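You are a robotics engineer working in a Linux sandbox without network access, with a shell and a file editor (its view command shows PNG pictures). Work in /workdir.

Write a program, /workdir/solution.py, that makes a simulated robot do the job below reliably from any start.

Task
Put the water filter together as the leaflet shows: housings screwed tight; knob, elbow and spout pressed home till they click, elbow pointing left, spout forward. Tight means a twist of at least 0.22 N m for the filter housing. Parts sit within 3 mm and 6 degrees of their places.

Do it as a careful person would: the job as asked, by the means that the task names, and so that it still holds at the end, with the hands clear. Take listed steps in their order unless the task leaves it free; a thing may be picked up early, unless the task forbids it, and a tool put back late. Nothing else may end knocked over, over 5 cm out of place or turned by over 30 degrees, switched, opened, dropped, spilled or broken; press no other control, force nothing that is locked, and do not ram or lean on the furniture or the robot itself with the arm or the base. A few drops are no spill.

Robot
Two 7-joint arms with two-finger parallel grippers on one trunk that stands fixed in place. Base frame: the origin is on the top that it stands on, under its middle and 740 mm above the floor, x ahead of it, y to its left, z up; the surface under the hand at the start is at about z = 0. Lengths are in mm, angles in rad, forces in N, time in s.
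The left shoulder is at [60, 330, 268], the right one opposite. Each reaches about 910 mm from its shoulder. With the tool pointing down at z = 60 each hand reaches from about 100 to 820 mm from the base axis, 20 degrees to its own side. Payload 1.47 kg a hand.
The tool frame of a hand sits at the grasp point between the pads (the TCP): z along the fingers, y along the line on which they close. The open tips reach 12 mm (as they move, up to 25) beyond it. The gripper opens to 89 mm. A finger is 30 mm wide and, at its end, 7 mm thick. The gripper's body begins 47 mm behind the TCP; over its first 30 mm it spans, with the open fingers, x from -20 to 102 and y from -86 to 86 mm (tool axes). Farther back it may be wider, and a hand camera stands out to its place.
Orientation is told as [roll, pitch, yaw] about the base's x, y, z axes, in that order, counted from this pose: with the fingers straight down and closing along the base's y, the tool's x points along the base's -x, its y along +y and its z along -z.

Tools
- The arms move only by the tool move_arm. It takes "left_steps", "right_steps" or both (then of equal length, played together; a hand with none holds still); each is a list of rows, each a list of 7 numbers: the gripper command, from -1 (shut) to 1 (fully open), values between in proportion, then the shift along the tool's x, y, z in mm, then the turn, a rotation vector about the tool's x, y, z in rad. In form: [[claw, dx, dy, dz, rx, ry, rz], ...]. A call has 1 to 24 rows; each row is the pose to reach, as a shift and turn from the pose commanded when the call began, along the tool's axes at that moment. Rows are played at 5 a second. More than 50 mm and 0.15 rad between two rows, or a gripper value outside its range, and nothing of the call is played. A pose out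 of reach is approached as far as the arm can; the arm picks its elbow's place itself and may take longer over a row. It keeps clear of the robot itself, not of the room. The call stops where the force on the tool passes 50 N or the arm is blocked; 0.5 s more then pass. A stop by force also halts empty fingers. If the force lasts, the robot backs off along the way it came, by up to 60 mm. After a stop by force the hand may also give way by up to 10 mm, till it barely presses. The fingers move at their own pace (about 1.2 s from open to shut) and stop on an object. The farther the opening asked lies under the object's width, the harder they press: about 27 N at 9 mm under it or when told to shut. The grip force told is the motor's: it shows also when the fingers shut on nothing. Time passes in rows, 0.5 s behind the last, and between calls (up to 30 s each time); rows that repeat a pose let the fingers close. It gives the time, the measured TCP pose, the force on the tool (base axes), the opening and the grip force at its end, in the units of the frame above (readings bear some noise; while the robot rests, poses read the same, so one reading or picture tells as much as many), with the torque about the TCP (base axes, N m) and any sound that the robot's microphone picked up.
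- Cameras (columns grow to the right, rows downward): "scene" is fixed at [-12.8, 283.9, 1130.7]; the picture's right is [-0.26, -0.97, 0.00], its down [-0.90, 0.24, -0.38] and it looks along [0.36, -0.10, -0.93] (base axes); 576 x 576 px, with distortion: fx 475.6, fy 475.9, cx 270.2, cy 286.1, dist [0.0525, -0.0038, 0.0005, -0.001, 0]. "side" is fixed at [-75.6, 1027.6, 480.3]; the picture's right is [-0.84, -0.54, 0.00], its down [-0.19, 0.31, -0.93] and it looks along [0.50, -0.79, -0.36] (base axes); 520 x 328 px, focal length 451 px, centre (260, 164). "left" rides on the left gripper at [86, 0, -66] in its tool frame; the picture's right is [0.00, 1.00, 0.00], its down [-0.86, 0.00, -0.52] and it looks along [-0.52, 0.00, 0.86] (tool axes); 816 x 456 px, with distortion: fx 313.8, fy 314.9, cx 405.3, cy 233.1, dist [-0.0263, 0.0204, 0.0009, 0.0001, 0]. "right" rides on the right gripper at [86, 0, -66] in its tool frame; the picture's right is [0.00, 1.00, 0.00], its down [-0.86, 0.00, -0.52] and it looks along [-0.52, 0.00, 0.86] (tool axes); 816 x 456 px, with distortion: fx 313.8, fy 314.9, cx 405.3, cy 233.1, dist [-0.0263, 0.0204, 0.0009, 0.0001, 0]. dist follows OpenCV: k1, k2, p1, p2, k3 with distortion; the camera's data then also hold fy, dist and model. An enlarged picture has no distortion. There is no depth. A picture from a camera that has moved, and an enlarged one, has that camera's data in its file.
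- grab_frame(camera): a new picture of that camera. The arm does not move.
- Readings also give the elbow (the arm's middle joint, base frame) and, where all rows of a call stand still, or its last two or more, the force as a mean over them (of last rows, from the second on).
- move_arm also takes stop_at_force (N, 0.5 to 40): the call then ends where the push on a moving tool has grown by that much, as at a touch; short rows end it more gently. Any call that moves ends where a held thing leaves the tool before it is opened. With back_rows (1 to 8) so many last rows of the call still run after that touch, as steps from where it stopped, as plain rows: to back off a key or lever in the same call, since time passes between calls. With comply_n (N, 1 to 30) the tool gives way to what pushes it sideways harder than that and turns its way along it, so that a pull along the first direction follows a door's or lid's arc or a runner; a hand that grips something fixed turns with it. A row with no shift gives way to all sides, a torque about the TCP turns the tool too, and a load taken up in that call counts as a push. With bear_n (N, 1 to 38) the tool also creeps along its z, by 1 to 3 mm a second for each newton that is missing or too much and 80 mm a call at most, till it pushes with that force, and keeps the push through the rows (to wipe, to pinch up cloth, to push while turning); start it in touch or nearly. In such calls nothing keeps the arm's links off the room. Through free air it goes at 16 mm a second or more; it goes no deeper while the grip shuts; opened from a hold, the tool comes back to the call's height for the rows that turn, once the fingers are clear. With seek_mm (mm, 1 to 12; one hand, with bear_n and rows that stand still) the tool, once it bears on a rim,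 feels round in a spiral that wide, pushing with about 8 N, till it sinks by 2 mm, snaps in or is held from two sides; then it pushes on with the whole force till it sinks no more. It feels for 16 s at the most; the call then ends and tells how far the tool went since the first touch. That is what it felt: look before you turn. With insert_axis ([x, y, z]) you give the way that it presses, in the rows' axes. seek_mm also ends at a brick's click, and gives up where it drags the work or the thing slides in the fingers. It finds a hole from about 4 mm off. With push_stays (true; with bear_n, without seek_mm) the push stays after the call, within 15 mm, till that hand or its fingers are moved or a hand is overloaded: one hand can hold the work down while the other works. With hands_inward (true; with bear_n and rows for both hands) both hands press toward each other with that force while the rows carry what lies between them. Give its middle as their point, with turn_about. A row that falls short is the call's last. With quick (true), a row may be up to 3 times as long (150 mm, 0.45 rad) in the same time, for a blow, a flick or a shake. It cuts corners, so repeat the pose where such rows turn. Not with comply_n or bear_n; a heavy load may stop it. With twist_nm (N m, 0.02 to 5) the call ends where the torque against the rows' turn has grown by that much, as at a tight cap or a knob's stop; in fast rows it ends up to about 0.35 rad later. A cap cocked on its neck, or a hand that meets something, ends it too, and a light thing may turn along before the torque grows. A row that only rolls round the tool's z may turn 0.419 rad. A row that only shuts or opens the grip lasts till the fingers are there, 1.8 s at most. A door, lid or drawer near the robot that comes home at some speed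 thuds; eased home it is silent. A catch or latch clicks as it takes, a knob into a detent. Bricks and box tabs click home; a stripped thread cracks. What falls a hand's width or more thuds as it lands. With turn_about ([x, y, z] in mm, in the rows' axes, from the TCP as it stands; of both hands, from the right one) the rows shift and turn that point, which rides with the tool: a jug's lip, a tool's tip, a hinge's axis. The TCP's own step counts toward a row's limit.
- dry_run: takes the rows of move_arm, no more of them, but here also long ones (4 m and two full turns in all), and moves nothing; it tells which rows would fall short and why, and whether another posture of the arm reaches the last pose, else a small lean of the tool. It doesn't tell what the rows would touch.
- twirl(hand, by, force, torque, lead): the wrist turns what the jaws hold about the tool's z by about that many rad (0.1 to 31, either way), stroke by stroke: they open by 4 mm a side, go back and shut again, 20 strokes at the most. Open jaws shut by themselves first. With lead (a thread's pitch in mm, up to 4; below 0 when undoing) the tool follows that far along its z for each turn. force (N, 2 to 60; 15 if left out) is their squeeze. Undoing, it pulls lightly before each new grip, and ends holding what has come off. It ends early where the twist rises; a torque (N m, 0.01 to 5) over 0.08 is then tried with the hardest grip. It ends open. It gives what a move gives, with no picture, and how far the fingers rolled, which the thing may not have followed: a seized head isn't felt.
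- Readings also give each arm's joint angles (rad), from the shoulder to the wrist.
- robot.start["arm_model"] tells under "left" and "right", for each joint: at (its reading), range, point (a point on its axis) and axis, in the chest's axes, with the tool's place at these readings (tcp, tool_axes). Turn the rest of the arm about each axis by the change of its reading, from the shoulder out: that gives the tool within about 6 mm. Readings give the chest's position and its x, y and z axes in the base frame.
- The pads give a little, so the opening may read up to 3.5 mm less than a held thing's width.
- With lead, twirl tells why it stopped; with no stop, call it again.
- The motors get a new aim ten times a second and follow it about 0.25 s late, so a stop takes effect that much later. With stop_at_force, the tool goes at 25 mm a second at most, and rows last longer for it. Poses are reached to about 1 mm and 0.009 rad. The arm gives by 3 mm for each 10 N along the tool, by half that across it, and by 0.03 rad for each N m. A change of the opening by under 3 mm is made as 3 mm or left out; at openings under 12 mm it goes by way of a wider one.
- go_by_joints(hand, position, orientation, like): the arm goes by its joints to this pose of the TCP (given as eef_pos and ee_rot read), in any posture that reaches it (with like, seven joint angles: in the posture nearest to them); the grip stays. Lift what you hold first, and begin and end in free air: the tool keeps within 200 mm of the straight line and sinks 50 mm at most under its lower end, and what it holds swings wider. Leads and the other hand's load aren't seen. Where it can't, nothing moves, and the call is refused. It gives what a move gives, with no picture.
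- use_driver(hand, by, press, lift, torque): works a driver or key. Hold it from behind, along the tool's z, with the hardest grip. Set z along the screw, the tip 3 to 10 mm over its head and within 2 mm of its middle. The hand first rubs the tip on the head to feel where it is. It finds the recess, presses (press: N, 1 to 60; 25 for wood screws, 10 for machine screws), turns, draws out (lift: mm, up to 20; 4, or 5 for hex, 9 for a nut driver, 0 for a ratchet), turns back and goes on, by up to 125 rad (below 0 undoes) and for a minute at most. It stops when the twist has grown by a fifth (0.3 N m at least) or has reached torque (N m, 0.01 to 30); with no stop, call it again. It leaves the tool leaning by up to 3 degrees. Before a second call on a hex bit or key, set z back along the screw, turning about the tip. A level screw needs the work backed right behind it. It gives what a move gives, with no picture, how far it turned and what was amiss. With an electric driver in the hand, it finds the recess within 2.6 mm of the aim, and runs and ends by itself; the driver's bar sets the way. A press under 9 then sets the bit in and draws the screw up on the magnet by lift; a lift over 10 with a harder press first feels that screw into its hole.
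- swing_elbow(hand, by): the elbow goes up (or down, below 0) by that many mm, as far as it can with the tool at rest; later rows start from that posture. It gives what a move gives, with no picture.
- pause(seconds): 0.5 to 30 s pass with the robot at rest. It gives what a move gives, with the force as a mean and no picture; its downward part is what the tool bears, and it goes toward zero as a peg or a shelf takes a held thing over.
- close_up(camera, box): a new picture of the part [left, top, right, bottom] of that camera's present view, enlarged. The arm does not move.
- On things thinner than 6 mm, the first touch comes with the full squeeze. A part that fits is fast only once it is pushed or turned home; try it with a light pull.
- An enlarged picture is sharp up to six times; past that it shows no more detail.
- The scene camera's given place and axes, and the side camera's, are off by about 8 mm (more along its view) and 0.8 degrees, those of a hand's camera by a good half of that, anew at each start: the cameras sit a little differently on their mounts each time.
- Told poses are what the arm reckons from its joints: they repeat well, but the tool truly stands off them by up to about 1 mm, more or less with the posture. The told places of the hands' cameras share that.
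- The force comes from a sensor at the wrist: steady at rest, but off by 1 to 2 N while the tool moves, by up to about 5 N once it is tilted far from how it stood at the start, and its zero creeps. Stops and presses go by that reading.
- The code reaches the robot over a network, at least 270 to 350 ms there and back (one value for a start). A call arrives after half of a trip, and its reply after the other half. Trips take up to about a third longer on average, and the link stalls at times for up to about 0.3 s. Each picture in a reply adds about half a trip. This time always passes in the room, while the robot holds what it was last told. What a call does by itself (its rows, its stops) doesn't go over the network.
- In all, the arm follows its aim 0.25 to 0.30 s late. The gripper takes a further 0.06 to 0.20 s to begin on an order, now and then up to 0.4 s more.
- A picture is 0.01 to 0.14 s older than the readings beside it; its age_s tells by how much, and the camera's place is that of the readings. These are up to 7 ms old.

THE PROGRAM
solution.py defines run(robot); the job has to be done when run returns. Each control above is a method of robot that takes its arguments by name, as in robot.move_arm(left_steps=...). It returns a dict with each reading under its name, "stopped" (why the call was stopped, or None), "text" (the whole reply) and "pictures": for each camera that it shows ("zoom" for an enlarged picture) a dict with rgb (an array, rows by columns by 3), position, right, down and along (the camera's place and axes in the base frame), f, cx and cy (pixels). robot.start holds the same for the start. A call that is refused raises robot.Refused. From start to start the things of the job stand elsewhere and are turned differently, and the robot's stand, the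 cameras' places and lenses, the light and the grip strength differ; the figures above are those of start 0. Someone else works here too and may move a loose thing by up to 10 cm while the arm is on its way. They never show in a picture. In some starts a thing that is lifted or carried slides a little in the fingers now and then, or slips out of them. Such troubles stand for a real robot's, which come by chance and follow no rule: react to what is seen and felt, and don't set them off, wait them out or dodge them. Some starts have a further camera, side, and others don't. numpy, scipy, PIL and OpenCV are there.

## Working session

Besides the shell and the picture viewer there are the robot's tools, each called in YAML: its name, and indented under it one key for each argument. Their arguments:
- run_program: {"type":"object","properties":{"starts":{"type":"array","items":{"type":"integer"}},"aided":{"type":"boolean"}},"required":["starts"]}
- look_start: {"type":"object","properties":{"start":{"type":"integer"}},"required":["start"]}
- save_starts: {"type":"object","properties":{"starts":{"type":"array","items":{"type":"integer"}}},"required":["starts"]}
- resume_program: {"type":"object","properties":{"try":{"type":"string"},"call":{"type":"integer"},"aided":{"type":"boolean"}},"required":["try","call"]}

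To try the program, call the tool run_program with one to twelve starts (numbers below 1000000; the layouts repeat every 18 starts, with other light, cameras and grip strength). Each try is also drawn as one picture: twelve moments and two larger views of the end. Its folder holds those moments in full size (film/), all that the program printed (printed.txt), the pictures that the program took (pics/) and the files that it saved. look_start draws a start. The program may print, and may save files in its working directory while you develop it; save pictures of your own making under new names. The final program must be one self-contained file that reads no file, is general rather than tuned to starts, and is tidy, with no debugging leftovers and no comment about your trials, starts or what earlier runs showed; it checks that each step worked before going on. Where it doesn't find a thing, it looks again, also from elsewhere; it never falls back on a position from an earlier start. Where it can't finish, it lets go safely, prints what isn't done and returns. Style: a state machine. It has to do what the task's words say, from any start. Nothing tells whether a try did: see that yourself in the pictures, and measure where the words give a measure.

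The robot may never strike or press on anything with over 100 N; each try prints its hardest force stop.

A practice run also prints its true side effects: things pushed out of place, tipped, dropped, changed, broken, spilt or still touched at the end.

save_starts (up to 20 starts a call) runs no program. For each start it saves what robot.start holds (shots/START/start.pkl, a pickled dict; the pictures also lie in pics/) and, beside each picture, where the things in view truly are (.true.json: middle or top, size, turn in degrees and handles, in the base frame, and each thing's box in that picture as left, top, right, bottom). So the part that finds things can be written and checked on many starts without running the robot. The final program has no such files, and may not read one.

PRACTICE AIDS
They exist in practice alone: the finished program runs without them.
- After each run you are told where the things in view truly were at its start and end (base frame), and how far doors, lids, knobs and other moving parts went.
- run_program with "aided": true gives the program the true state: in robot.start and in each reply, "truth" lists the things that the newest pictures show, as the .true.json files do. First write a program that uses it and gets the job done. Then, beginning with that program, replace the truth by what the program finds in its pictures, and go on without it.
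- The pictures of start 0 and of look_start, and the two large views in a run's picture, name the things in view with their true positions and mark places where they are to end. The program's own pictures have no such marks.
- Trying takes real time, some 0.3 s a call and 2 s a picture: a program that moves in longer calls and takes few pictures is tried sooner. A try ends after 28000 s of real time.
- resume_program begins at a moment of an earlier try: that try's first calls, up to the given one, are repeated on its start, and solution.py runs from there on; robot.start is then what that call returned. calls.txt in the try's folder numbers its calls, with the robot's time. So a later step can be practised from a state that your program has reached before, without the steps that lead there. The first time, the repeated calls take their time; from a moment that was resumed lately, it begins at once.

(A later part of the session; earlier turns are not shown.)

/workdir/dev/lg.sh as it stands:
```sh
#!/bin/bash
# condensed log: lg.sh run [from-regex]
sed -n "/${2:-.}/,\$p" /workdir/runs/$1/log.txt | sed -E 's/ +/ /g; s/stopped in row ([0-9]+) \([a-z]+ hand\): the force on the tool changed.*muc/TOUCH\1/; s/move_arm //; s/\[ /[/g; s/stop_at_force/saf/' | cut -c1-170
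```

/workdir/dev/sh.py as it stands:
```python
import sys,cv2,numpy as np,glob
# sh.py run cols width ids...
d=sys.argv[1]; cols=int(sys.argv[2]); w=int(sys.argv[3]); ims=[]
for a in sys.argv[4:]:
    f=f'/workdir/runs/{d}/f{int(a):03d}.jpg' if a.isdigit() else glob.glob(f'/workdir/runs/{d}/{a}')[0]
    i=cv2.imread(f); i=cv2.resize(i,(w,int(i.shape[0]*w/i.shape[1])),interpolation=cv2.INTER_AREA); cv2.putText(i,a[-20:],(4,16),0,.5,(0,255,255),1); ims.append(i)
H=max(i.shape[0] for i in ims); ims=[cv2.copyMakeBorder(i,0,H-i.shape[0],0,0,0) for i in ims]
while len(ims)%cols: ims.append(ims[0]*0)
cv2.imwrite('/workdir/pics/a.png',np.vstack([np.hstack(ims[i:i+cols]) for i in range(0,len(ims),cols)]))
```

```bash
cd /workdir/dev; sed -n 279,582p pa_job.py
```

```text
                    choice.append((host, replace(goal, places=places)))
            yield choice
            earlier = earlier + choice
            ways = [way for way in itertools.product(self.arms, GRIPS[kind])
                    if self.best_destination(*way, part, earlier)[0] > -np.inf]

    def best_destination(self, arm, grip, part, choice):
        rated = [(*self.rate_put(arm, grip, host, goal, self.room.solids(without=[part, host])), host, goal)
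                 for host, goal in choice]
        return max(rated, key=lambda entry: entry[0], default=[-np.inf])

    def take_up(self, options):
        """Settle on the best option that an arm can get to: (merit, arm, grip, part, the part's pose).

        Tell whether there is any.
        """
        for merit, arm, grip, part, pose in sorted(options, key=lambda option: -option[0])[:8]:
            angles, leeway = arm.linkage.solve(grip.lookout(part.kind, pose))
            routes = arm.routes(arm.parked, angles[0], self.obstacles(arm, self.room.solids()), hand_skin(89))
            if merit > -np.inf and leeway[0] > 0 and any(routes):
                self.change_to(arm)
                self.grip, self.part, part.pose = grip, part, pose
                return True
        return False

    # ---- Moving ----

    def change_to(self, arm):
        if arm is not self.arm:
            self.park(self.arm)
            self.arm = arm

    def travel(self, arm, goal):
        others = [solid for other in self.arms if other is not arm for solid in other.solids()]
        arm.travel(goal, Solids(self.room.solids() + others), self.riding_points(arm))
        self.check_hold()

    def park(self, arm):
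        if distance(arm.pose, arm.parking) > 10:
            self.travel(arm, arm.parking)

    def go(self, goal, **manner):
        """Move the tool to the goal, making up for what it misses as long as nothing pushes it."""
        arm = self.arm
        for _ in range(3):
            if stopped := arm.go(goal, **manner):
                raise Setback(stopped)
            self.check_hold()
            if distance(arm.pose, goal) < (3 if self.held is None else 8):
                return
            if np.linalg.norm(arm.read("wrist_force")) > 10:
                break
            arm.aim = arm.pose
        if distance(arm.pose, goal) > 8:
            raise Setback(f"the {arm.name} arm falls short")

    def lower(self, goal, force, step):
        """Go toward the goal till the tool meets something; tell whether it did."""
        touched = self.arm.go(goal, step, stop_at_force=force)
        self.check_hold()
        return bool(touched)

    def point_home(self):
        """Turn the held part about its plug till it points the way of its place."""
        part = self.arm.pose @ self.held
        pivot, angle = frame(part[:3, 3]), rotvec(self.host.pose @ self.place @ inverse(part))[2]
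        if abs(angle) > 0.025:
            self.go(pivot @ turn(Z, angle) @ inverse(pivot) @ self.arm.aim, step=2)

    def check_hold(self):
        if self.has_lost_part():
            raise Setback(f"the {self.part.kind.name} is not in the fingers")

    def carry(self, destinations):
        """Bring the part high over the first destination that has room for it."""
        for choice in destinations:
            merit, *chosen = self.best_destination(self.arm, self.grip, self.part, choice)
            if merit > -np.inf:
                self.place, self.host, self.goal = chosen
                return self.travel(self.arm, self.over_place(self.goal.entry + 55))
        raise Setback(f"there is no room for the {self.part.kind.name}")

    def sink(self, height, force):
        """Lower the part to this height above its place, or till it meets this force; tell whether it is there."""
        for margin, step in ((12, 4), (0, 1.5)):
            way = self.height_left() - height - margin
            if way > 1 and self.lower(raised(self.arm.aim, -way), force, step):
                break
        return self.height_left() < height + 2.5

    def insert(self, height):
        """Lower the part to this height above its place, feeling for the hole if it catches on the rim."""
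        free = self.arm.read("wrist_force")
        if not self.may_swing() and not self.sink(height, 5):
            self.measure_hold()
            if self.height_left() > height + 2.5:
                self.arm.play(np.zeros((2, 6)), bear_n=9, seek_mm=4, insert_axis=(-self.arm.pose[2, :3]).tolist())
                self.arm.ease(free)
        if not self.sink(height, 7):
            raise Setback(f"the {self.part.kind.name} does not go in")

    def set_on_thread(self):
        """Lower the housing onto its thread; if it catches on the boss's rim, try a little aside."""
        arm, self.host.pose = self.arm, levelled(self.host.pose)
        if (arm.pose @ self.held)[2, 2] < 0.999 and self.height_left() < 20:
            self.go(raised(arm.aim, 5))
            self.go(self.over_place(14), step=2)
        self.insert(12)
        above = raised(arm.aim, 12 - self.height_left())
        for aside in [*(1.7 * turn(Z, angle)[:3, 0] for angle in all_round(6)[[0, 2, 4, 1, 3, 5]]), 0 * X]:
            self.sink(4, 3)
            if self.height_left() < 8.1:
                return
            self.go(raised(arm.aim, 2.5))
            self.go(frame(aside) @ above)
        self.sink(4, 4)

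    def push_home(self, force, way):
        """Push down over this way with this force at the most, and ease off; tell whether the part has clicked."""
        free = self.arm.read("wrist_force")
        self.lower(raised(self.arm.aim, -way - 0.6 * force), force, 1.2)
        self.arm.ease(free)
        return self.is_fastened()

    def tighten(self, zero):
        """Turn on in small steps; tell whether the twist has reached the measure."""
        self.arm.call("pause", self.arm.aim, seconds=0.5)
        for _ in range(14):
            if self.arm.read("torque")[2] - zero > self.TIGHT:
                return True
            self.arm.play([(0, 0, 0, 0, 0, 0.025)] * 3)
        return False

    def let_go(self):
        """Open the fingers and draw them back off the part."""
        if self.held is not None and not self.has_lost_part():
            self.room.put(self.part, self.arm.pose @ self.held)
        self.held = None
        if self.arm.opening < self.grip.width + SPARE - 2:
            self.arm.set_opening(self.grip.width + SPARE)
        self.go(backed(self.arm.aim, self.grip.way_out(self.part.kind)), step=12)

    # ---- Looking ----

    def look(self, arm, around=None):
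        view = arm.look(around)
        return view.behind(moved(arm.pose @ self.held, self.part.kind.solids)) if self.holds(arm) else view

    def look_round(self, point, height, around=None):
        """Views of a point from up to three sides, by the arm that has the most room there."""
        covers = Solids([solid for solid in self.room.solids() if Solids([solid]).gap(point[None]) > 20])

        def poses_for(arm):
            obstacles, sides, poses = self.obstacles(arm, self.room.solids()), [], []
            for rise, lean, yaw in itertools.product((0, 60, 120), (-0.5, -0.2, 0.3), all_round(12)):
                side = -np.tan(lean) * turn(Z, yaw)[:3, 0]
                eye = point + (height + rise) * (Z + side)
                if all(unit(side) @ other < 0.1 for other in sides) and not covers.hides(eye, point[None])[0]:
                    pose = looking_from(eye, yaw, lean + 0.75 * CAMERA_SLANT)
                    angles, leeway = arm.linkage.solve(pose)
                    if leeway[0] > 0.1 and arm.gaps(angles, obstacles, self.riding_points(arm))[0] > 25:
                        sides.append(unit(side))
                        poses.append(pose)
            return poses[:3]

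        choice = [self.arm] if self.held is not None else sorted(self.arms, key=lambda arm: -arm.side * point[1])
        arm, poses = max(((arm, poses_for(arm)) for arm in choice), key=lambda entry: min(len(entry[1]), 2))
        self.change_to(arm)
        return self.look_from(arm, poses, around)

    def look_from(self, arm, poses, around=None):
        """Views from those of the poses that the arm can get to."""
        views = []
        for pose in poses:
            with contextlib.suppress(NoWay):
                self.travel(arm, pose)
                if not self.holds(arm) and arm.opening < 50:
                    arm.set_opening(FULL_OPENING)
                views.append(self.look(arm, around))
        return views

    def find_again(self, thing, view, spread, least=0.33):
        """Refine a thing's pose from a close view; what is hardly in view and cannot roll off stays as it was known."""
        found = fit_middle(thing.kind, thing.pose, spread, [view.behind(self.room.covers(without=[thing]))])
        if thing is self.room.base and found.expected < 100 and found.count < 40:
            return
        if thing is self.part and self.has_entered(thing.pose) and found.expected < 40:
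            return
        if found.merit < least or found.pose[:3, 2] @ thing.pose[:3, 2] < 0:
            self.room.mistrust(thing)
            self.trouble = thing.middle
            raise Setback(f"the {thing.kind.name} is not where it was")
        thing.pose = self.room.on_floor(thing.kind, found.pose)

    def find_host(self, way):
        """Look at what is to take the part; it may be off by this way."""
        host = self.host
        if host.kind is HOLDER:
            view = self.look(self.arm, box_corners(host.skin.min(0) - 15, host.skin.max(0) + 15))
            self.find_again(host, view, (way, way, 2, 0, 0, 0), least=0.2)
        elif host.kind is not FLOOR:
            host.pose = levelled(host.pose)
            self.find_again(host, self.look(self.arm), (way, way, 2, 0.01, 0.01, way / 200), least=0.3)

    def fit_held(self, shape, view, spread, drop=0.0, **manner):
        """Fit the held part's pose; it may have slid across, along and down from the pinch, or turned about it."""
        pinch, closing = frame(self.grip.point), self.arm.pose[:3, 1]
        level = unit(np.cross(closing, Z))
        found = fit(moved_shape(inverse(pinch), shape), raised(self.arm.pose @ self.held @ pinch, -drop), spread,
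                    [view.behind(self.room.covers())], np.c_[level, closing, np.cross(level, closing)], **manner)
        return replace(found, pose=found.pose @ inverse(pinch))

    def measure_hold(self, slide=6.0):
        """See how the part sits in the fingers; it may have slid or swung between them."""
        kind, part = self.part.kind, self.arm.pose @ self.held
        view = self.arm.look(np.r_[apply(part, kind.skin), apply(raised(part, -12), kind.skin)])
        twist = 0 if kind.is_round else 0.08
        found = self.fit_held(kind.shape, view, (4, 1.5, slide, 0.04, 0.1, twist))
        for drop in (0, 14) if found.merit < 0.45 and slide > 1 else ():
            other = self.fit_held(kind.shape, view, (7, 1.5, 10, 0.04, 0.35, twist), drop)
            if other.merit > max(0.45, found.merit + 0.15) and other.count > found.count:
                found = other
        if found.merit > 0.17 and found.count > 15:
            self.held = inverse(self.arm.pose) @ found.pose
        if kind is SPOUT:
            self.measure_swing()

    def measure_swing(self, also=()):
        """See from the spout's foot how it has swung; return the enlarged view, which shows these points too."""
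        view = self.arm.look([*apply(self.arm.pose @ self.held, box_corners((-22, -12, -10), (22, 12, 40))), *also])
        found = self.fit_held(SPOUT_CLOSE_UP, view, (0, 2.5, 0, 0, 0.2, 0), grain=0.25, is_thin=True)
        if found.merit > 0.4:
            self.held = inverse(self.arm.pose) @ found.pose
        return view

    def sight_socket(self):
        """Hold the spout beside its socket, and measure both in one enlarged picture."""
        base, aside = self.host, inverse(self.held)[:2, 1]
        self.go(self.over_place(self.goal.entry + 5, beside=26 * unit(aside * np.sign(aside.sum()))))
        socket = base.pose @ frame((*OUTLET, 0))
        view = self.measure_swing(also=apply(socket, box_corners((-14, -14, 32), (14, 14, 48))))
        view = view.behind(moved(self.arm.pose @ self.held, SPOUT.solids))
        found = fit(SOCKET, socket, (3, 3, 0, 0, 0, 0), [view], grain=0.2)
        if found.merit > 0.25:
            base.pose = found.pose @ inverse(socket) @ base.pose

    # ---- The states ----

    def on_calibrate(self):
        """Take both arms out of the way, and see how their cameras sit on the hands and render colours."""
        for arm in sorted(self.arms, key=lambda arm: -arm.pose[2, 3]):
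            self.park(arm)
        for arm in self.arms:
            arm.set_opening(FULL_OPENING)
            views = []
            for station in STATIONS[3:] + FURTHER_STATIONS[3:]:
                with contextlib.suppress(NoWay):
                    self.travel(arm, station_pose(arm, *station))
                    if not views:
                        arm.gains *= colour_gains(arm.look().rgb)
                    views += [arm.look(apply(arm.pose, box_corners((-16, 44 * side, -25), (16, 59 * side, 13))))
                              for side in (1, -1)]
                if len(views) >= 4 and (found := fit_mount(views, arm.opening)).merit > 0.35:
                    arm.mount = found.pose
                    if found.merit > 0.65:
                        break
            self.park(arm)
        return State.SURVEY

    def on_survey(self):
        """Look for the filter and the parts that it still lacks: where something went wrong, then all over."""
        parts = [goal.kind for goal in self.steps[self.held is not None:]]
        needed = [kind for kind in parts if kind is self.step.kind] if self.setbacks else [*parts, LEAFLET, TRAY, TRAY]
        views = []
        for stations in ([], STATIONS, FURTHER_STATIONS):
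            if stations:
                for arm in sorted(self.arms, key=lambda arm: arm is not self.arm):
                    views += self.look_from(arm, [station_pose(arm, *station) for station in stations])
                    self.park(arm)
            elif self.trouble is not None:
                views += self.look_round(self.trouble, 270)
            if views:
                self.room.survey(views, parts, self.step)
                if self.is_base_known() and all(len(self.room.all(kind)) >= needed.count(kind) for kind in needed):
                    break
        self.trouble = None
        if not self.is_base_known():
            raise Setback("the base is not to be seen")
        return State.CARRY if self.held is not None else State.MAKE_ROOM

    def on_make_room(self):
        """Decide whether the base has to be slid a little, so that the hands have room and reach for every step."""
        base = self.room.base
        if base.kind is not BASE or self.shift is not None:
            return State.INSPECT
        others = Solids(self.room.covers(without=[base]))
        shifts = [shift for shift in SHIFTS if not shift.any() or others.gap(base.skin + shift) > 5]
        has_room = functools.lru_cache(None)(lambda *shift: self.has_room(frame(shift) @ base.pose))
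        shift = next((shift for reserve in (7, 0) for shift in shifts
                      if has_room(*shift) and has_room(*(shift + reserve * X))), SHIFTS[0])
        solids = self.room.solids(without=[base])
        if shift.any() and self.take_up((self.rate_pick(arm, grip, base, solids)[0], arm, grip, base, base.pose)
                                        for arm in self.arms for grip in GRIPS[BASE]):
            self.shift = shift
```

```bash
cd /workdir/dev; python3 sh.py 039_start722 3 640 15 17 19 20 21 22; ls /workdir/runs/039_start722 | head -80; ls /workdir/runs/039_start722/ck | grep pkl | head -50 | tr '\n' ' '
```

```text
calls.txt
ck
f001.jpg
f002.jpg
f003.jpg
f004.jpg
f005.jpg
f006.jpg
f007.jpg
f008.jpg
f009.jpg
f010.jpg
f011.jpg
f012.jpg
f013.jpg
f014.jpg
f015.jpg
f016.jpg
f017.jpg
f018.jpg
f019.jpg
f020.jpg
f021.jpg
f022.jpg
f023.jpg
f024.jpg
f025.jpg
f026.jpg
f027.jpg
f028.jpg
f029.jpg
f030.jpg
f031.jpg
f032.jpg
f033.jpg
f034.jpg
f035.jpg
f036.jpg
f037.jpg
f038.jpg
f039.jpg
f040.jpg
f041.jpg
f042.jpg
f043.jpg
f044.jpg
f045.jpg
f046.jpg
f047.jpg
f048.jpg
f049.jpg
f050.jpg
f051.jpg
f052.jpg
f053.jpg
f054.jpg
f055.jpg
f056.jpg
film
film.png
log.txt
pics
printed.txt
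solution.py
survey1.pkl
survey2.pkl
survey3.pkl
survey4.pkl
0_CALIBRATE.pkl 109_PRESS.pkl 115_RELEASE.pkl 118_VERIFY.pkl 122_APPROACH.pkl 122_CHOOSE.pkl 122_INSPECT.pkl 129_GRIP.pkl 134_CARRY.pkl 136_RECOVER.pkl 139_SURVEY.pkl 180_APPROACH.pkl 180_CHOOSE.pkl 180_INSPECT.pkl 180_MAKE_ROOM.pkl 189_GRIP.pkl 194_CARRY.pkl 196_ALIGN.pkl 206_DROP.pkl 212_RELEASE.pkl 214_VERIFY.pkl 218_INSPECT.pkl 227_APPROACH.pkl 227_CHOOSE.pkl 234_GRIP.pkl 237_RECOVER.pkl 240_SURVEY.pkl 281_APPROACH.pkl 281_CHOOSE.pkl 281_INSPECT.pkl 281_MAKE_ROOM.pkl 290_GRIP.pkl 295_CARRY.pkl 297_ALIGN.pkl 307_DROP.pkl 313_RELEASE.pkl 315_VERIFY.pkl 319_INSPECT.pkl 328_APPROACH.pkl 328_CHOOSE.pkl 335_GRIP.pkl 339_RECOVER.pkl 342_SURVEY.pkl 36_SURVEY.pkl 383_INSPECT.pkl 383_MAKE_ROOM.pkl 393_CHOOSE.pkl 393_NUDGE.pkl 401_INSPECT.pkl 430_CHOOSE.pkl 
```

View /workdir/pics/a.png

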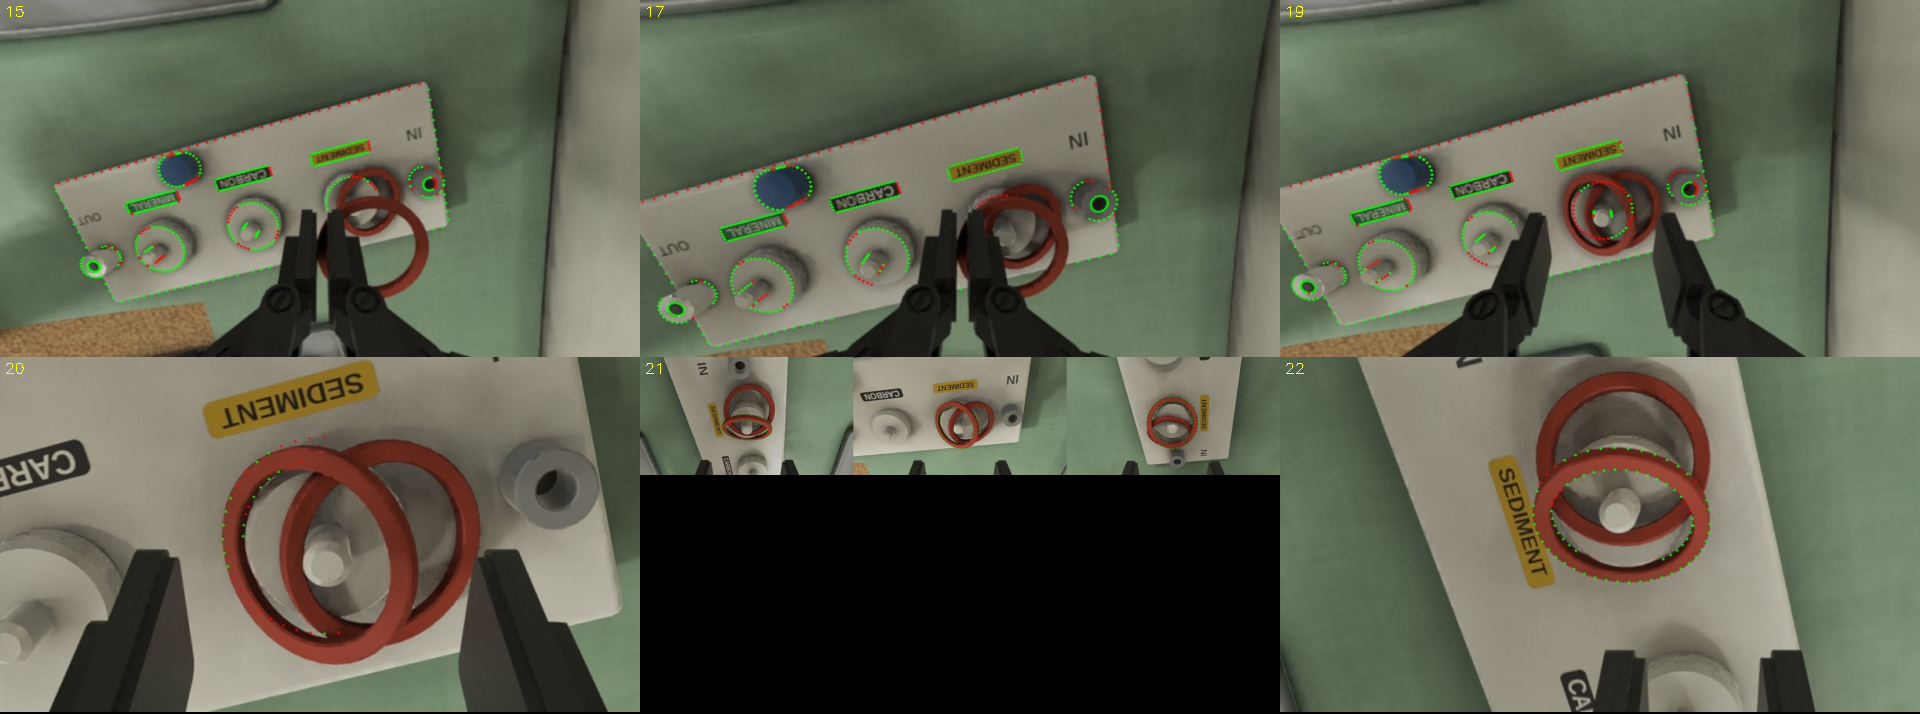

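```bash
cd /workdir/dev; cat p7_room.py; grep -n "SEAL" p6_things.py p9_plan.py p8_arm.py
```

```text
# --------------------------------------------------------------------------------------
# The room: what stands where
# --------------------------------------------------------------------------------------

TABLE_TOP = block((-300, -2000, -100), (1200, 2000, 0), is_floor=True)
MAST = [post(62, 0, 170), rod(30, (-20, 0, 100), (-200, 0, 600))]
UNSEEN_ROOM = [block((600, -2000, 0), (900, 2000, 1500)), block((-200, -2000, 0), (900, 2000, 190)),
               block((480, -2000, 0), (900, 2000, 270))]       # kept clear of until the room is seen
PARTS = [SEAL, HOUSING, CARTRIDGES["sediment"], CARTRIDGES["mineral"], KNOB, CARTRIDGES["carbon"], ELBOW, SPOUT]
LEANING = (9, 9, 9, 0.4, 0.4, 0.3)     # how far a part that leans on something may be off a level rest


def fit_middle(kind, start, spread, views, **manner):
    """Fit a thing's pose, turning it about its middle; a housing's outline is tried both ways round."""
    middle = frame(kind.middle * (kind in PARTS))
    shape, back = moved_shape(inverse(middle), kind.shape), inverse(middle)
    found = fit(shape, start @ middle, spread, views, **manner)
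    if kind is HOUSING and found.merit > 0.25 and cap_evidence(found.pose @ back, views) < 0.3:
        found = max(found, fit(shape, found.pose @ turn(Y, np.pi), spread, views, **manner),
                    key=lambda either: either.merit + 0.15 * cap_evidence(either.pose @ back, views))
    return replace(found, pose=found.pose @ back)


def fit_afresh(kind, start, spread, views, grain):
    """Fit a thing that may not be there at all; a part counts less if it lacks its tint or hardly stands out."""
    found = fit_middle(kind, start, spread, views, grain=grain)
    found.support *= min(0.25 + kind.tinted_share(found.pose, views), 1)
    if kind in PARTS and found.merit > 0.38:
        found.support -= 1.5 * max(0.18 - standing_out(kind.shape, found, views, grain), 0)
    return found


class Room:
    def __init__(self, fixtures):
        self.fixtures = [TABLE_TOP, *MAST, *fixtures]
        self.table = None
        self.assembly = BASE
        self.things = []
        self.phantoms = []      # things that a close look did not bear out

    def all(self, kind):
        return [thing for thing in self.things if thing.kind is kind]

    @property
    def base(self):
        return next(iter(self.all(self.assembly)), None)

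    def solids(self, without=()):
        if self.table is None:
            return self.fixtures + UNSEEN_ROOM
        return self.fixtures + [solid for thing in self.things if thing not in without for solid in thing.solids]

    def fixed_solids(self):
        return self.solids(without=[thing for thing in self.things if thing.kind not in (WALL, LEAFLET, TRAY)])

    def covers(self, without=(), floor=4):
        """The solids that stand up from a floor."""
        return [solid for solid in self.solids(without) if solid.pose[2, 3] + solid.half[2] > floor + 4]

    def floor_height(self, point):
        """The height of the table, tray, plate or boss under a point."""
        return max(solid.pose[2, 3] + solid.half[2] for solid in self.solids() if solid.is_floor
                   and np.all(np.abs(apply(inverse(solid.pose), point)[:2]) < solid.half[:2]))

    def on_floor(self, kind, pose):
        """A fitted pose; a part that seems to have sunk into its floor is put on top of it."""
        if kind not in PARTS:
            return pose
        points = apply(pose, kind.skin)
        lowest = points[points[:, 2] < points[:, 2].min() + 1.5]
        depth = min(self.floor_height(point) - point[2] for point in lowest[::1 + len(lowest) // 12])
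        return raised(pose, depth) if 0 < depth < 10 else pose

    def is_vacant(self, kind, pose, step=None):
        """Whether a thing could be at this pose; the step's part may be on the fitting that takes it."""
        thing, solids = Thing(kind, raised(pose, 5)), self.solids()
        if step and kind is step.kind and self.base:
            solids = self.solids(without=[self.base]) + off_axis(self.base.solids, self.base.pose @ step.places[0])
        cores, radii = thing.middle[None], 0.0
        if kind in PARTS:
            body = Solids(thing.solids[1:] or thing.solids)       # without a plug
            cores, radii = body.middle, 0.65 * body.half[:, 0].min(1)
        return (Solids(solids).gap(cores, radii) > 0
                and all(np.linalg.norm(other.middle - thing.middle) > 20 for other in self.all(kind)))

    def free_spots(self, part, arms, count=8):
        """Spots on a level floor, with room all round and within easy reach, the nearest to the part first."""
        others = Solids([replace(solid, is_floor=False) for solid in self.covers(without=[part])])
        low, high = self.table
        spots = [np.array([x, y, 0]) for x in np.arange(200, high[0] - 150, 30)
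                 for y in np.arange(low[1] + 90, high[1] - 90, 30)
                 if all(280 < np.linalg.norm((x, y) - arm.linkage.shoulder[:2]) < 620 for arm in arms)]
        spots = [spot + self.floor_height(spot) * Z for spot in spots
                 if others.gap(spot + np.outer((8, 50, 100), Z), enough=80) > 62]
        spots.sort(key=lambda spot: np.linalg.norm(spot - part.middle))
        chosen = []
        for spot in spots:
            if all(np.linalg.norm(spot - other) > 70 for other in chosen):
                chosen.append(spot)
        return chosen[:count]

    def free_holders(self, part):
        others = [thing for thing in self.things if thing.kind in HOLDERS and thing is not part]
        return [holder for holder in self.all(HOLDER) if all(distance(other.pose, holder.pose) > 8 for other in others)]

    def put(self, thing, pose):
        thing.pose = pose
        self.things = [*(other for other in self.things if other is not thing), thing]

    def mistrust(self, thing):
        thing.is_sure = False
        if thing.kind in PARTS:
            self.phantoms.append(Thing(thing.kind, thing.pose))

    def credit(self, kind, found):
        """A fit's merit, less what close looks at the same place have said against it."""
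        middle = Thing(kind, found.pose).middle
        return found.merit - 0.06 * sum(np.linalg.norm(other.middle - middle) < 15
                                        for other in self.phantoms if other.kind is kind)

    def seeds(self, kind, plan, level, count, step, rests=None):
        """The likeliest poses for a kind of thing that lies on a floor of about this height."""
        for rest in kind.rests if rests is None else rests:
            yaws = [0] if kind.is_round and abs(rest[2, 2]) > 0.9 else kind.yaws
            poses = plan.matches(kind.shape, raised(rest, level), yaws)
            poses = (raised(pose, self.floor_height(pose[:3, 3]) - level) for pose in poses)
            poses = itertools.islice((pose for pose in poses if self.is_vacant(kind, pose, step)), 8 * count)
            yield from sorted(poses, key=lambda pose: -likeness(kind.shape, pose, plan.views, 3.0))[:count]

    def hints(self, kind, step):
        """Poses where a kind of part belongs: in its holder, or on its way into its seat."""
        poses = [tray.pose @ turn(Z, yaw) @ HOLDERS[kind]
                 for tray in self.all(TRAY) for yaw in (0, np.pi) if kind in HOLDERS]
        if holders := self.all(HOLDER):
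            poses = [pose for pose in poses if any(distance(pose, holder.pose) < 10 for holder in holders)]
        if kind is step.kind and self.base:
            poses += [raised(self.base.pose @ step.places[0], height) for height in (1, 7, 14)]
        return poses

    def add(self, kind, found):
        """Take a fit for true; a part found in its holder tells where the holders are."""
        is_sure = kind not in PARTS or kind is not KNOB and found.pose[2, 2] > 0.998 and found.merit > 0.5
        self.things.append(Thing(kind, self.on_floor(kind, found.pose), is_sure))
        for tray, yaw in itertools.product(self.all(TRAY), (0, np.pi)):
            rack = tray.pose @ turn(Z, yaw)
            if kind in HOLDERS and distance(rack @ HOLDERS[kind], found.pose) < 10 and not self.all(HOLDER):
                self.things += [Thing(HOLDER, rack @ place) for place in HOLDERS.values()]

    def find(self, kind, wanted, views, former, step):
        """Add things of a kind till there are so many, as far as the views show them."""
        views = [view.behind(self.covers()) for view in views]
        low, high = self.table
        plan = Plan(views, (high[0] - 330, low[1]) if kind is LEAFLET else low - 10, high + 10)
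        is_part = kind not in (LEAFLET, self.assembly, TRAY)
        spread = (8, 8, 6, 0.04, 0.04, 0.15) if is_part else (6, 6, 1, 0.003, 0.003, 0.04)
        known = [thing.pose for thing in former if thing.kind is kind] + self.hints(kind, step)
        fits = []

        def leaning():
            for found in sorted(fits, key=lambda found: -self.credit(kind, found))[:12]:
                if self.is_vacant(kind, found.pose, step):
                    yield from (raised(found.pose, height) for height in (4, 14))

        searches = [(known, spread, 0.35 if is_part and kind is not step.kind else 0.5),
                    (self.seeds(kind, plan, 3, wanted + 3, step), spread, 0.46),
                    (self.seeds(kind, plan, 32, 8, step), spread, 0.46),
                    (self.seeds(kind, plan, 3, 8, step, kind.leans), LEANING, 0.46),
                    (leaning() if is_part else [], LEANING, 0.38)]
        for seeds, spread, least in searches:
            if len(self.all(kind)) < wanted:
                fits += [fit_afresh(kind, seed, spread, views, 0.9) for seed in seeds]
            for found in sorted(fits, key=lambda found: -self.credit(kind, found)):
                if len(self.all(kind)) < wanted and self.credit(kind, found) > least:
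                    if self.is_vacant(kind, found.pose, step):
                        self.add(kind, found)

    def find_closely(self, part, views, step):
        """Find out from close views how a part lies; tell whether it is there at all."""
        kind = part.kind
        self.things.remove(part)
        views = [view.behind(self.covers()) for view in views]
        plan = Plan(views, part.middle[:2] - 45, part.middle[:2] + 45)
        seeds = [part.pose, *self.seeds(kind, plan, self.floor_height(part.middle), 2, step)]
        fits = [fit_afresh(kind, seed, (6, 6, 6, 0.1, 0.1, 0.15), views, 0.4) for seed in seeds]
        if max(found.merit for found in fits) < 0.55:
            fits += [fit_afresh(kind, found.pose, LEANING, views, 0.4) for found in fits]
        found = max(fits, key=lambda found: found.merit)
        if found.merit < 0.38:
            self.mistrust(part)
            return False
        self.things.append(Thing(kind, self.on_floor(kind, found.pose)))
        return True

    def is_in_sight(self, thing, views):
        point = thing.middle[None]
        return any(distance(view.pose, thing.pose) < 600 and view.shows(point, border=40)[0] for view in views)

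    def survey(self, views, parts, step):
        """Find the table, what stands on it, and these kinds of part, each as often as it is listed.

        What is known stays as it is where the views don't show it. The step's part, which may have fallen
        anywhere, is looked for once the others are found again.
        """
        if self.table is None:
            plan = Plan([view.behind(self.fixtures[1:]) for view in views], (-150, -950), (900, 950))
            self.table = plan.extent("green")
            self.things = [Thing(WALL, frame(self.table[1][0] * X))]
        base = self.base
        former = [thing for thing in self.things
                  if (thing is base or thing.kind in PARTS) and self.is_in_sight(thing, views)]
        self.things = [thing for thing in self.things if thing not in former]
        for kind, wanted in ((LEAFLET, 1), (self.assembly, 1), (TRAY, 2)):
            self.find(kind, wanted, views, former, step)
        if base and not self.base:
            self.things.append(replace(base, is_sure=False))
        for kind in sorted(PARTS, key=lambda kind: bool(former) and kind is step.kind):
            self.find(kind, parts.count(kind), views, former, step)
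p6_things.py:93:SEAL = Kind("seal", [("red", rims(29, 0.25, 2.75)), ("red", rims(23.5, 0, 3.75, side=-1))],
p9_plan.py:80:    SEAL: [grip for side in (1, -1) for pitch, shift in ((0.3, 9), (0.55, 12))
```

```bash
cd /workdir/dev; cat p9_plan.py; ./lg.sh 039_start722 | cut -c1-200 | sed -n 200,330p | grep -v "^ fit" | head -90
```

```text
# --------------------------------------------------------------------------------------
# Grips, and choosing where an arm has room for them
# --------------------------------------------------------------------------------------

SPARE = 14.0        # how much wider than a part the fingers open for it
AMPLE = 22.0        # more room than this is worth nothing
STROKE = 1.3        # how far the hand turns a housing at a time


@dataclass(eq=False)
class Grip:
    point: np.ndarray       # where the fingers pinch, in the part's frame
    tool: np.ndarray        # the tool's pose in the part's frame
    width: float            # the opening while the part is held
    cost: float             # how much more room it must leave than the plainest grip to be chosen
    is_makeshift: bool = False      # only good for laying the part down elsewhere

    @property
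    def is_straight(self):
        return self.tool[2, 2] < -0.999

    def way_out(self, kind):
        """How far the tool has to back off till the fingertips are clear of the part."""
        points = apply(inverse(self.tool), kind.skin)
        return tip_reach(self.width) - points[np.abs(points[:, 0]) < 25, 2].min() + 12

    def lookout(self, kind, pose):
        """The tool's pose from which a part is looked at before the hand comes down."""
        way_out = self.way_out(kind)
        return raised(backed(pose @ self.tool, way_out), max(35, 105 - way_out))


def grips(point, width, depth, pitches=(0,), shifts=(0,), turns=(0,), cost=0.0):
    """Grips with the fingertips depth beyond the point, pitched either way about the line on which they close.

    A shift above 0 brings the fingertips' lower corner toward the point.
    """
    return [Grip(np.array(point, float),
                 frame(point) @ turn(Z, yaw) @ turn(Y, side * pitch) @ DOWN
                 @ frame((side * shift, 0, depth - tip_reach(width))),
                 width, cost + 10 * pitch + 0.3 * abs(shift))
            for pitch in pitches for shift in shifts for yaw in turns for side in ((1, -1) if pitch or shift else (1,))]


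def makeshifts(point, width, ways, closing):
    """Grips on a part that has fallen awkwardly: the fingers come along one of the ways and close along a line."""
    return [Grip(np.array(point, float),
                 frame(point, np.c_[np.cross(y, way), y, way]) @ frame((5 - tip_reach(width)) * Z), width, 20, True)
            for way in ways for y in (closing, -closing)]


def stub_grips(rolls):
    """Grips on the elbow's stub alone, with the hand rolled about it."""
    return [Grip(np.array([18.0, 0, 20]),
                 frame((25, 0, 20)) @ turn(X, side * roll) @ turn(Z, yaw) @ DOWN @ frame((6 - tip_reach(17)) * Z), 17, 6)
            for roll in rolls for side in (1, -1) for yaw in BOTH_SIDES]


def tamps(top, turns, rolls=(0.3, 0.55)):
    """Ways to set the shut fingertips on a part's top; a rolled hand touches it with one finger's edge."""
    return [Grip(top * Z, frame(top * Z) @ turn(Z, yaw) @ turn(X, roll) @ DOWN
                 @ frame((0, 6 * np.sign(roll), -tip_reach(0))), 0, 10 * abs(roll))
            for roll in (0, *rolls, *np.negative(rolls)) for yaw in turns]


def clear_views(choice, kind, point):
    """The grips that keep the hand off a part and leave the camera a view of a point on it."""
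    body, cover = Solids(HAND_BODY), Solids([solid for solid in kind.solids if solid.pose[2, 3] > 100])
    return [grip for grip in choice if body.gap(apply(inverse(grip.tool), kind.skin)) > 5
            and not cover.hides((grip.tool @ CAMERA_MOUNT)[:3, 3], np.array([point], float))[0]]


BOTH_SIDES, CROSSWISE = (0, np.pi), (np.pi / 2, -np.pi / 2)
GRIPS = {
    KNOB: grips((0, 0, 10), 25, 6, shifts=(0, 8)) + grips((0, 0, 10), 25, 3, (0.3, 0.5), (0, 7))
    + grips((0, 0, 8), 25, 0, (0.78,)) + grips((0, 0, 12), 25, 0, (0.78,), cost=4)
    + grips((0, 0, 9), 25, 8, (1.57,), (0, 8, -8)) + grips((0, 0, 6), 25, 0, (2.36,)),
    SEAL: [grip for side in (1, -1) for pitch, shift in ((0.3, 9), (0.55, 12))
           for grip in grips((0, 26 * side, 3), 6.5, 0.5, (pitch,), (shift,))]
    + grips((0, 23.6, 3), 10, 2, cost=14) + makeshifts((26, 0, 2), 5, [-X], Z),
    HOUSING: grips((0, 0, 88), 56, 13) + grips((0, 0, 72), 56, 12, (0.3, 0.6, 0.8, 1.0, 1.2))
    + grips((0, 0, 85), 56, 12, (1.45,)) + grips((0, 0, 52), 56, 14, (1.57,))
    + grips((0, 0, 30), 56, 12, (2.0, 2.4)),
    ELBOW: grips((0, 0, 20), 18, 8, turns=BOTH_SIDES) + grips((0, 0, 20), 18, 6, (0.25, 0.5), turns=BOTH_SIDES)
    + grips((8.5, 0, 20), 35, 5, (0.78,), (-9,), CROSSWISE) + grips((8.5, 0, 20), 35, 5, (1.57,), turns=CROSSWISE)
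    + stub_grips((0.45, 0.7)) + makeshifts((26, 0, 20), 17, (Y, -Y), Z) + makeshifts((0, 0, -5), 18, (Y, -Y), X)
    + makeshifts((0, 0, -1), 18, (unit(Z + Y), unit(Z - Y)), X),
    SPOUT: clear_views(grips((0, 0, 105), 10, 12, (0, 0.25), turns=BOTH_SIDES)
                       + grips((0, 0, 120), 10, 12, (0, 0.25, 0.5), turns=BOTH_SIDES, cost=4)
                       + grips((0, 0, 20), 18, 5, (0.78,), (-9,), CROSSWISE)
                       + grips((0, 0, 20), 18, 6, (1.57,), turns=CROSSWISE)
                       + grips((0, 0, 52), 10, 4, (0.78,), (-9,), CROSSWISE, cost=6)
                       + grips((0, 0, 52), 10, 4, (1.57,), turns=CROSSWISE, cost=6)
                       + grips((0, 0, 80), 10, 4, (1.57,), turns=CROSSWISE, cost=10), SPOUT, (0, 0, 0))
    + makeshifts((30, 0, 145), 10, (Y, -Y), Z) + makeshifts((60, 0, 105), 10, (Y, -Y), X)
    + makeshifts((0, 0, 102), 10, (Y, -Y), X),
    BASE: grips((*PORTS["carbon"], 41), 45, 6, turns=all_round(12)),
    **dict.fromkeys(CARTRIDGES.values(), grips((0, 0, 72), 38, 13)
                    + grips((0, 0, 62), 38, 6, (0.3, 0.6, 0.8, 1.0, 1.2)) + grips((0, 0, 43), 38, 12, (1.57,))),
}
TAMPS = {KNOB: tamps(18, [0]), ELBOW: tamps(30, all_round(16))}
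NUDGES = tamps(0, [0], (0.3, 0.55, 0.8)) + grips((0, 0, 0), 0, 0, (0.3, 0.6), (12,))


def spins(kind, pose, count=24):
    """The poses in which a part is the same as in this one; a leaning part's first has its y level."""
    if not kind.is_round:
        return [pose]
    start = np.arctan2(pose[2, 1], pose[2, 0]) if abs(pose[2, 2]) < 0.98 else 0.0
    return [pose @ turn(Z, start + angle) for angle in all_round(count)]


def best_place(arm, kind, grip, places, obstacles, sights, rise, stroke=0.0):
    """The merit and the index of the part's place where the arm has the best room and view with this grip.

    The hand has to come down to it from rise above, and to turn there by stroke.
    """
    tools = np.reshape(places, (-1, 4, 4)) @ grip.tool
    fingers = np.r_[finger_skin(grip.width + SPARE), finger_skin(grip.width)]
    slopes = np.abs(tools[:, 2, 1] - grip.tool[2, 1] * (not grip.is_makeshift))     # of the fingers' closing line
    indices = [index for index, tool in enumerate(tools) if tool[2, 2] < -0.05 and slopes[index] < 0.6
               and obstacles.gap(apply(tool, fingers), enough=2) > 1.5]
    if not indices:
        return -np.inf, None
    way_out, tools = grip.way_out(kind), tools[indices]
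    paths = np.array([[tool, backed(tool, way_out), raised(tool, rise / 2), raised(tool, rise),
                       raised(backed(tool, way_out), 35),
                       *(tool @ turn(Z, share * stroke) for share in (0.33, 0.67, 1) if stroke)] for tool in tools])
    angles, leeway = arm.linkage.solve(paths)
    angles, leeway = angles.reshape(len(paths), -1, 7), leeway.reshape(len(paths), -1).min(1)
    ease = (8 * np.minimum(leeway, 0.5) - 30 * slopes[indices] - grip.cost
            - np.maximum(0, -arm.side * tools[:, 1, 3]) / 25)
    best = -np.inf, None
    for k in np.argsort(-ease):
        if ease[k] + AMPLE + 7 < best[0]:
            break
        swung = np.abs(angles[k, :, 2]).max() > 0.01
        if leeway[k] > 0.1 and np.ptp(angles[k, :, 6]) < 2 and not (swung and stroke):
            gap = arm.gaps(angles[k], obstacles, hand_skin(grip.width + SPARE)).min()
            seen = View(arm.lens, paths[k, 2] @ arm.mount, [obstacles]).shows(sights(places[indices[k]]), 20).mean()
            merit = ease[k] + min(gap, AMPLE) + 8 * seen - 3 * swung
            if gap > 1.5 and merit > best[0]:
                best = merit, indices[k]
    return best
 #433 {'saf': 5} at [289.4 -576.4 46.2] op 0.0 F[0.3 -0.2 -0.4] T[0.06, 0.04, 0.02] 
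 #434 {'saf': 3} at [289.8 -576.7 28.6] op 0.0 F[0.3 0. 0.1] T[0.02, 0.03, 0.01] stopped in row 14 (right hand): the force on the tool changed by as mu 
 #436 {'saf': 20} at [289.7 -553.1 28.5] op 0.0 F[-1.2 -4.5 5.2] T[-0.02, 0.06, 0.02] 
[437 t803 cpu135] INSPECT right seal
 closely 39 seal True [289.7 -553.1 4.9] [0. 0.1 0. ] -> [288.2 -556.1 5.1] [0. 0.1 0. ] 
 closely 40 seal True [557.7 -243.6 45.3] [-0.2 6.3 -0. ] -> [557.7 -243.6 44.9] [-0.2 6.3 -0. ] 
 closely 41 seal True [534.5 -238.2 48.8] [-0.3 -31.5 -14.1] -> [534.5 -238.1 48.7] [-0.3 -31.4 -14.1] 
[467 t858 cpu139] CHOOSE right seal
[467 t858 cpu145] NUDGE right seal
 #470 {'saf': 5} at [287.9 -555.9 45.8] op 0.0 F[0.3 -0.1 0.4] T[0.03, 0.05, 0.02] 
 #471 {'saf': 3} at [288.1 -556.4 28.5] op 0.0 F[0.5 -0.5 0.4] T[0.09, 0.06, 0.02] stopped in row 14 (right hand): the force on the tool changed by as mu 
 #473 {'saf': 20} at [288.2 -580.5 28.5] op 0.0 F[0.8 5.2 6.8] T[0.13, 0.01, 0.03] 
[474 t888 cpu146] INSPECT right seal
 closely 42 seal True [288.2 -580.5 5.1] [0. 0.1 0. ] -> [284.2 -570.2 4.8] [-0.1 0.1 0. ] 
 closely 43 seal True [557.7 -243.6 44.9] [-0.2 6.3 -0. ] -> [557.9 -243.5 45.2] [-0.7 7.3 0. ] 
 closely 44 seal True [534.5 -238.1 48.7] [-0.3 -31.4 -14.1] -> [534.6 -238.2 48.5] [-0.4 -31.5 -14.2] 
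[503 t943 cpu150] CHOOSE right seal
[503 t943 cpu158] NUDGE right seal
 #506 {'saf': 5} at [283.6 -569.9 45.9] op 0.0 F[0.3 -0.2 0.2] T[0.05, 0.04, 0.02] 
 #507 {'saf': 3} at [284.2 -570.4 28.5] op 0.0 F[0.1 0.4 0.8] T[0.03, 0.06, 0.01] stopped in row 14 (right hand): the force on the tool changed by as mu 
 #509 {'saf': 20} at [284.5 -546.5 28.3] op 0.0 F[-1.5 -4.4 5.3] T[-0.02, 0.07, 0.01] 
[510 t975 cpu160] INSPECT right seal
 closely 45 seal True [284.5 -546.5 4.8] [-0.1 0.1 0. ] -> [282.2 -549.7 4.9] [0. 0. 0.] 
 closely 46 seal True [557.9 -243.5 45.2] [-0.7 7.3 0. ] -> [557.7 -243.5 45. ] [-0.4 5.6 -0. ] 
 closely 47 seal True [534.6 -238.2 48.5] [-0.4 -31.5 -14.2] -> [534.5 -238.4 48.5] [-0.4 -31.4 -14.2] 
[540 t1030 cpu164] CHOOSE right seal
[540 t1030 cpu170] NUDGE right seal
 #543 {'saf': 5} at [281.3 -549.8 45.5] op 0.0 F[0.8 0.1 0.4] T[0.0, 0.11, 0.02] 
 #544 {'saf': 3} at [282.6 -549.8 28.6] op 0.0 F[0.8 -0.5 0.3] T[0.08, 0.1, 0.02] stopped in row 14 (right hand): the force on the tool changed by as mu 
 #546 {'saf': 20} at [282.3 -573.5 28.4] op 0.0 F[0.5 7.8 9.1] T[0.09, 0.09, -0.01] 
[547 t1060 cpu172] INSPECT right seal
 closely 48 seal True [282.3 -573.5 4.9] [0. 0. 0.] -> [282.8 -568.1 4.9] [-0.1 0.1 0. ] 
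 closely 49 seal True [557.7 -243.5 45. ] [-0.4 5.6 -0. ] -> [557.7 -243.5 44.9] [-0.6 6.1 -0. ] 
 closely 50 seal True [534.5 -238.4 48.5] [-0.4 -31.4 -14.2] -> [534.6 -238.3 48.4] [-0.4 -31.4 -14.2] 
[576 t1113 cpu176] CHOOSE right seal
[576 t1113 cpu182] NUDGE right seal
 #579 {'saf': 5} at [282.5 -568.1 46.5] op 0.0 F[0.5 -0.4 0.2] T[0.09, 0.07, 0.02] 
 #580 {'saf': 3} at [282.9 -568.3 28.5] op 0.0 F[0.6 -0.3 0.6] T[0.05, 0.06, 0.02] stopped in row 14 (right hand): the force on the tool changed by as mu 
 #582 {'saf': 20} at [282.8 -544.9 28.5] op 0.0 F[-1.4 -3.7 5.9] T[-0.01, 0.07, 0.04] 
[583 t1143 cpu183] INSPECT right seal
 closely 51 seal True [282.8 -544.9 4.9] [-0.1 0.1 0. ] -> [280.3 -548.4 5.1] [0.1 0.1 0. ] 
 closely 52 seal True [557.7 -243.5 44.9] [-0.6 6.1 -0. ] -> [557.6 -243.6 45. ] [-0.8 5.5 -0. ] 
 closely 53 seal True [534.6 -238.3 48.4] [-0.4 -31.4 -14.2] -> [534.5 -238.4 48.5] [-0.3 -31.3 -14.1] 
[613 t1198 cpu188] CHOOSE right seal
[613 t1198 cpu194] NUDGE right seal
 #616 {'saf': 5} at [279.8 -548.5 46.5] op 0.0 F[0.5 -0.3 0.7] T[0.07, 0.07, 0.02] 
 #617 {'saf': 3} at [280.5 -548.3 28.5] op 0.0 F[0.2 0.1 0.7] T[0.1, 0.08, 0.02] stopped in row 15 (right hand): the force on the tool changed by as mu 
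 #619 {'saf': 20} at [280.7 -560.1 28.5] op 0.0 F[-0.5 0.1 3.2] T[0.05, 0.03, 0.0] TOUCH6 
[620 t1228 cpu196] INSPECT right seal
 closely 54 seal True [280.7 -560.1 5.1] [0.1 0.1 0. ] -> [282. -556.2 4.6] [0. 0. 0.] 
 closely 55 seal True [557.6 -243.6 45. ] [-0.8 5.5 -0. ] -> [557.8 -243.7 45. ] [-0.6 6.1 -0. ] 
 closely 56 seal True [534.5 -238.4 48.5] [-0.3 -31.3 -14.1] -> [534.4 -238.3 48.5] [-0.5 -31.5 -14.2] 
[649 t1281 cpu200] CHOOSE right seal
[649 t1281 cpu207] NUDGE right seal
 #652 {'saf': 5} at [281.8 -556.2 46.2] op 0.0 F[0.6 0.2 0.5] T[0.02, 0.08, 0.02] 
 #653 {'saf': 3} at [282. -556.4 28.4] op 0.0 F[0.7 -0.2 0.8] T[0.11, 0.12, 0.02] stopped in row 14 (right hand): the force on the tool changed by as mu 
 #655 {'saf': 20} at [282. -565.3 28.7] op 0.0 F[0.2 -1.2 3. ] T[0.0, 0.12, 0.01] TOUCH5 
[656 t1312 cpu209] GIVE_UP right seal
Not done: seal, seal, seal, sediment cartridge, carbon cartridge, mineral cartridge, housing, housing, housing, elbow, spout
[656 t1312 cpu209] PARK right seal
 rss 272
```

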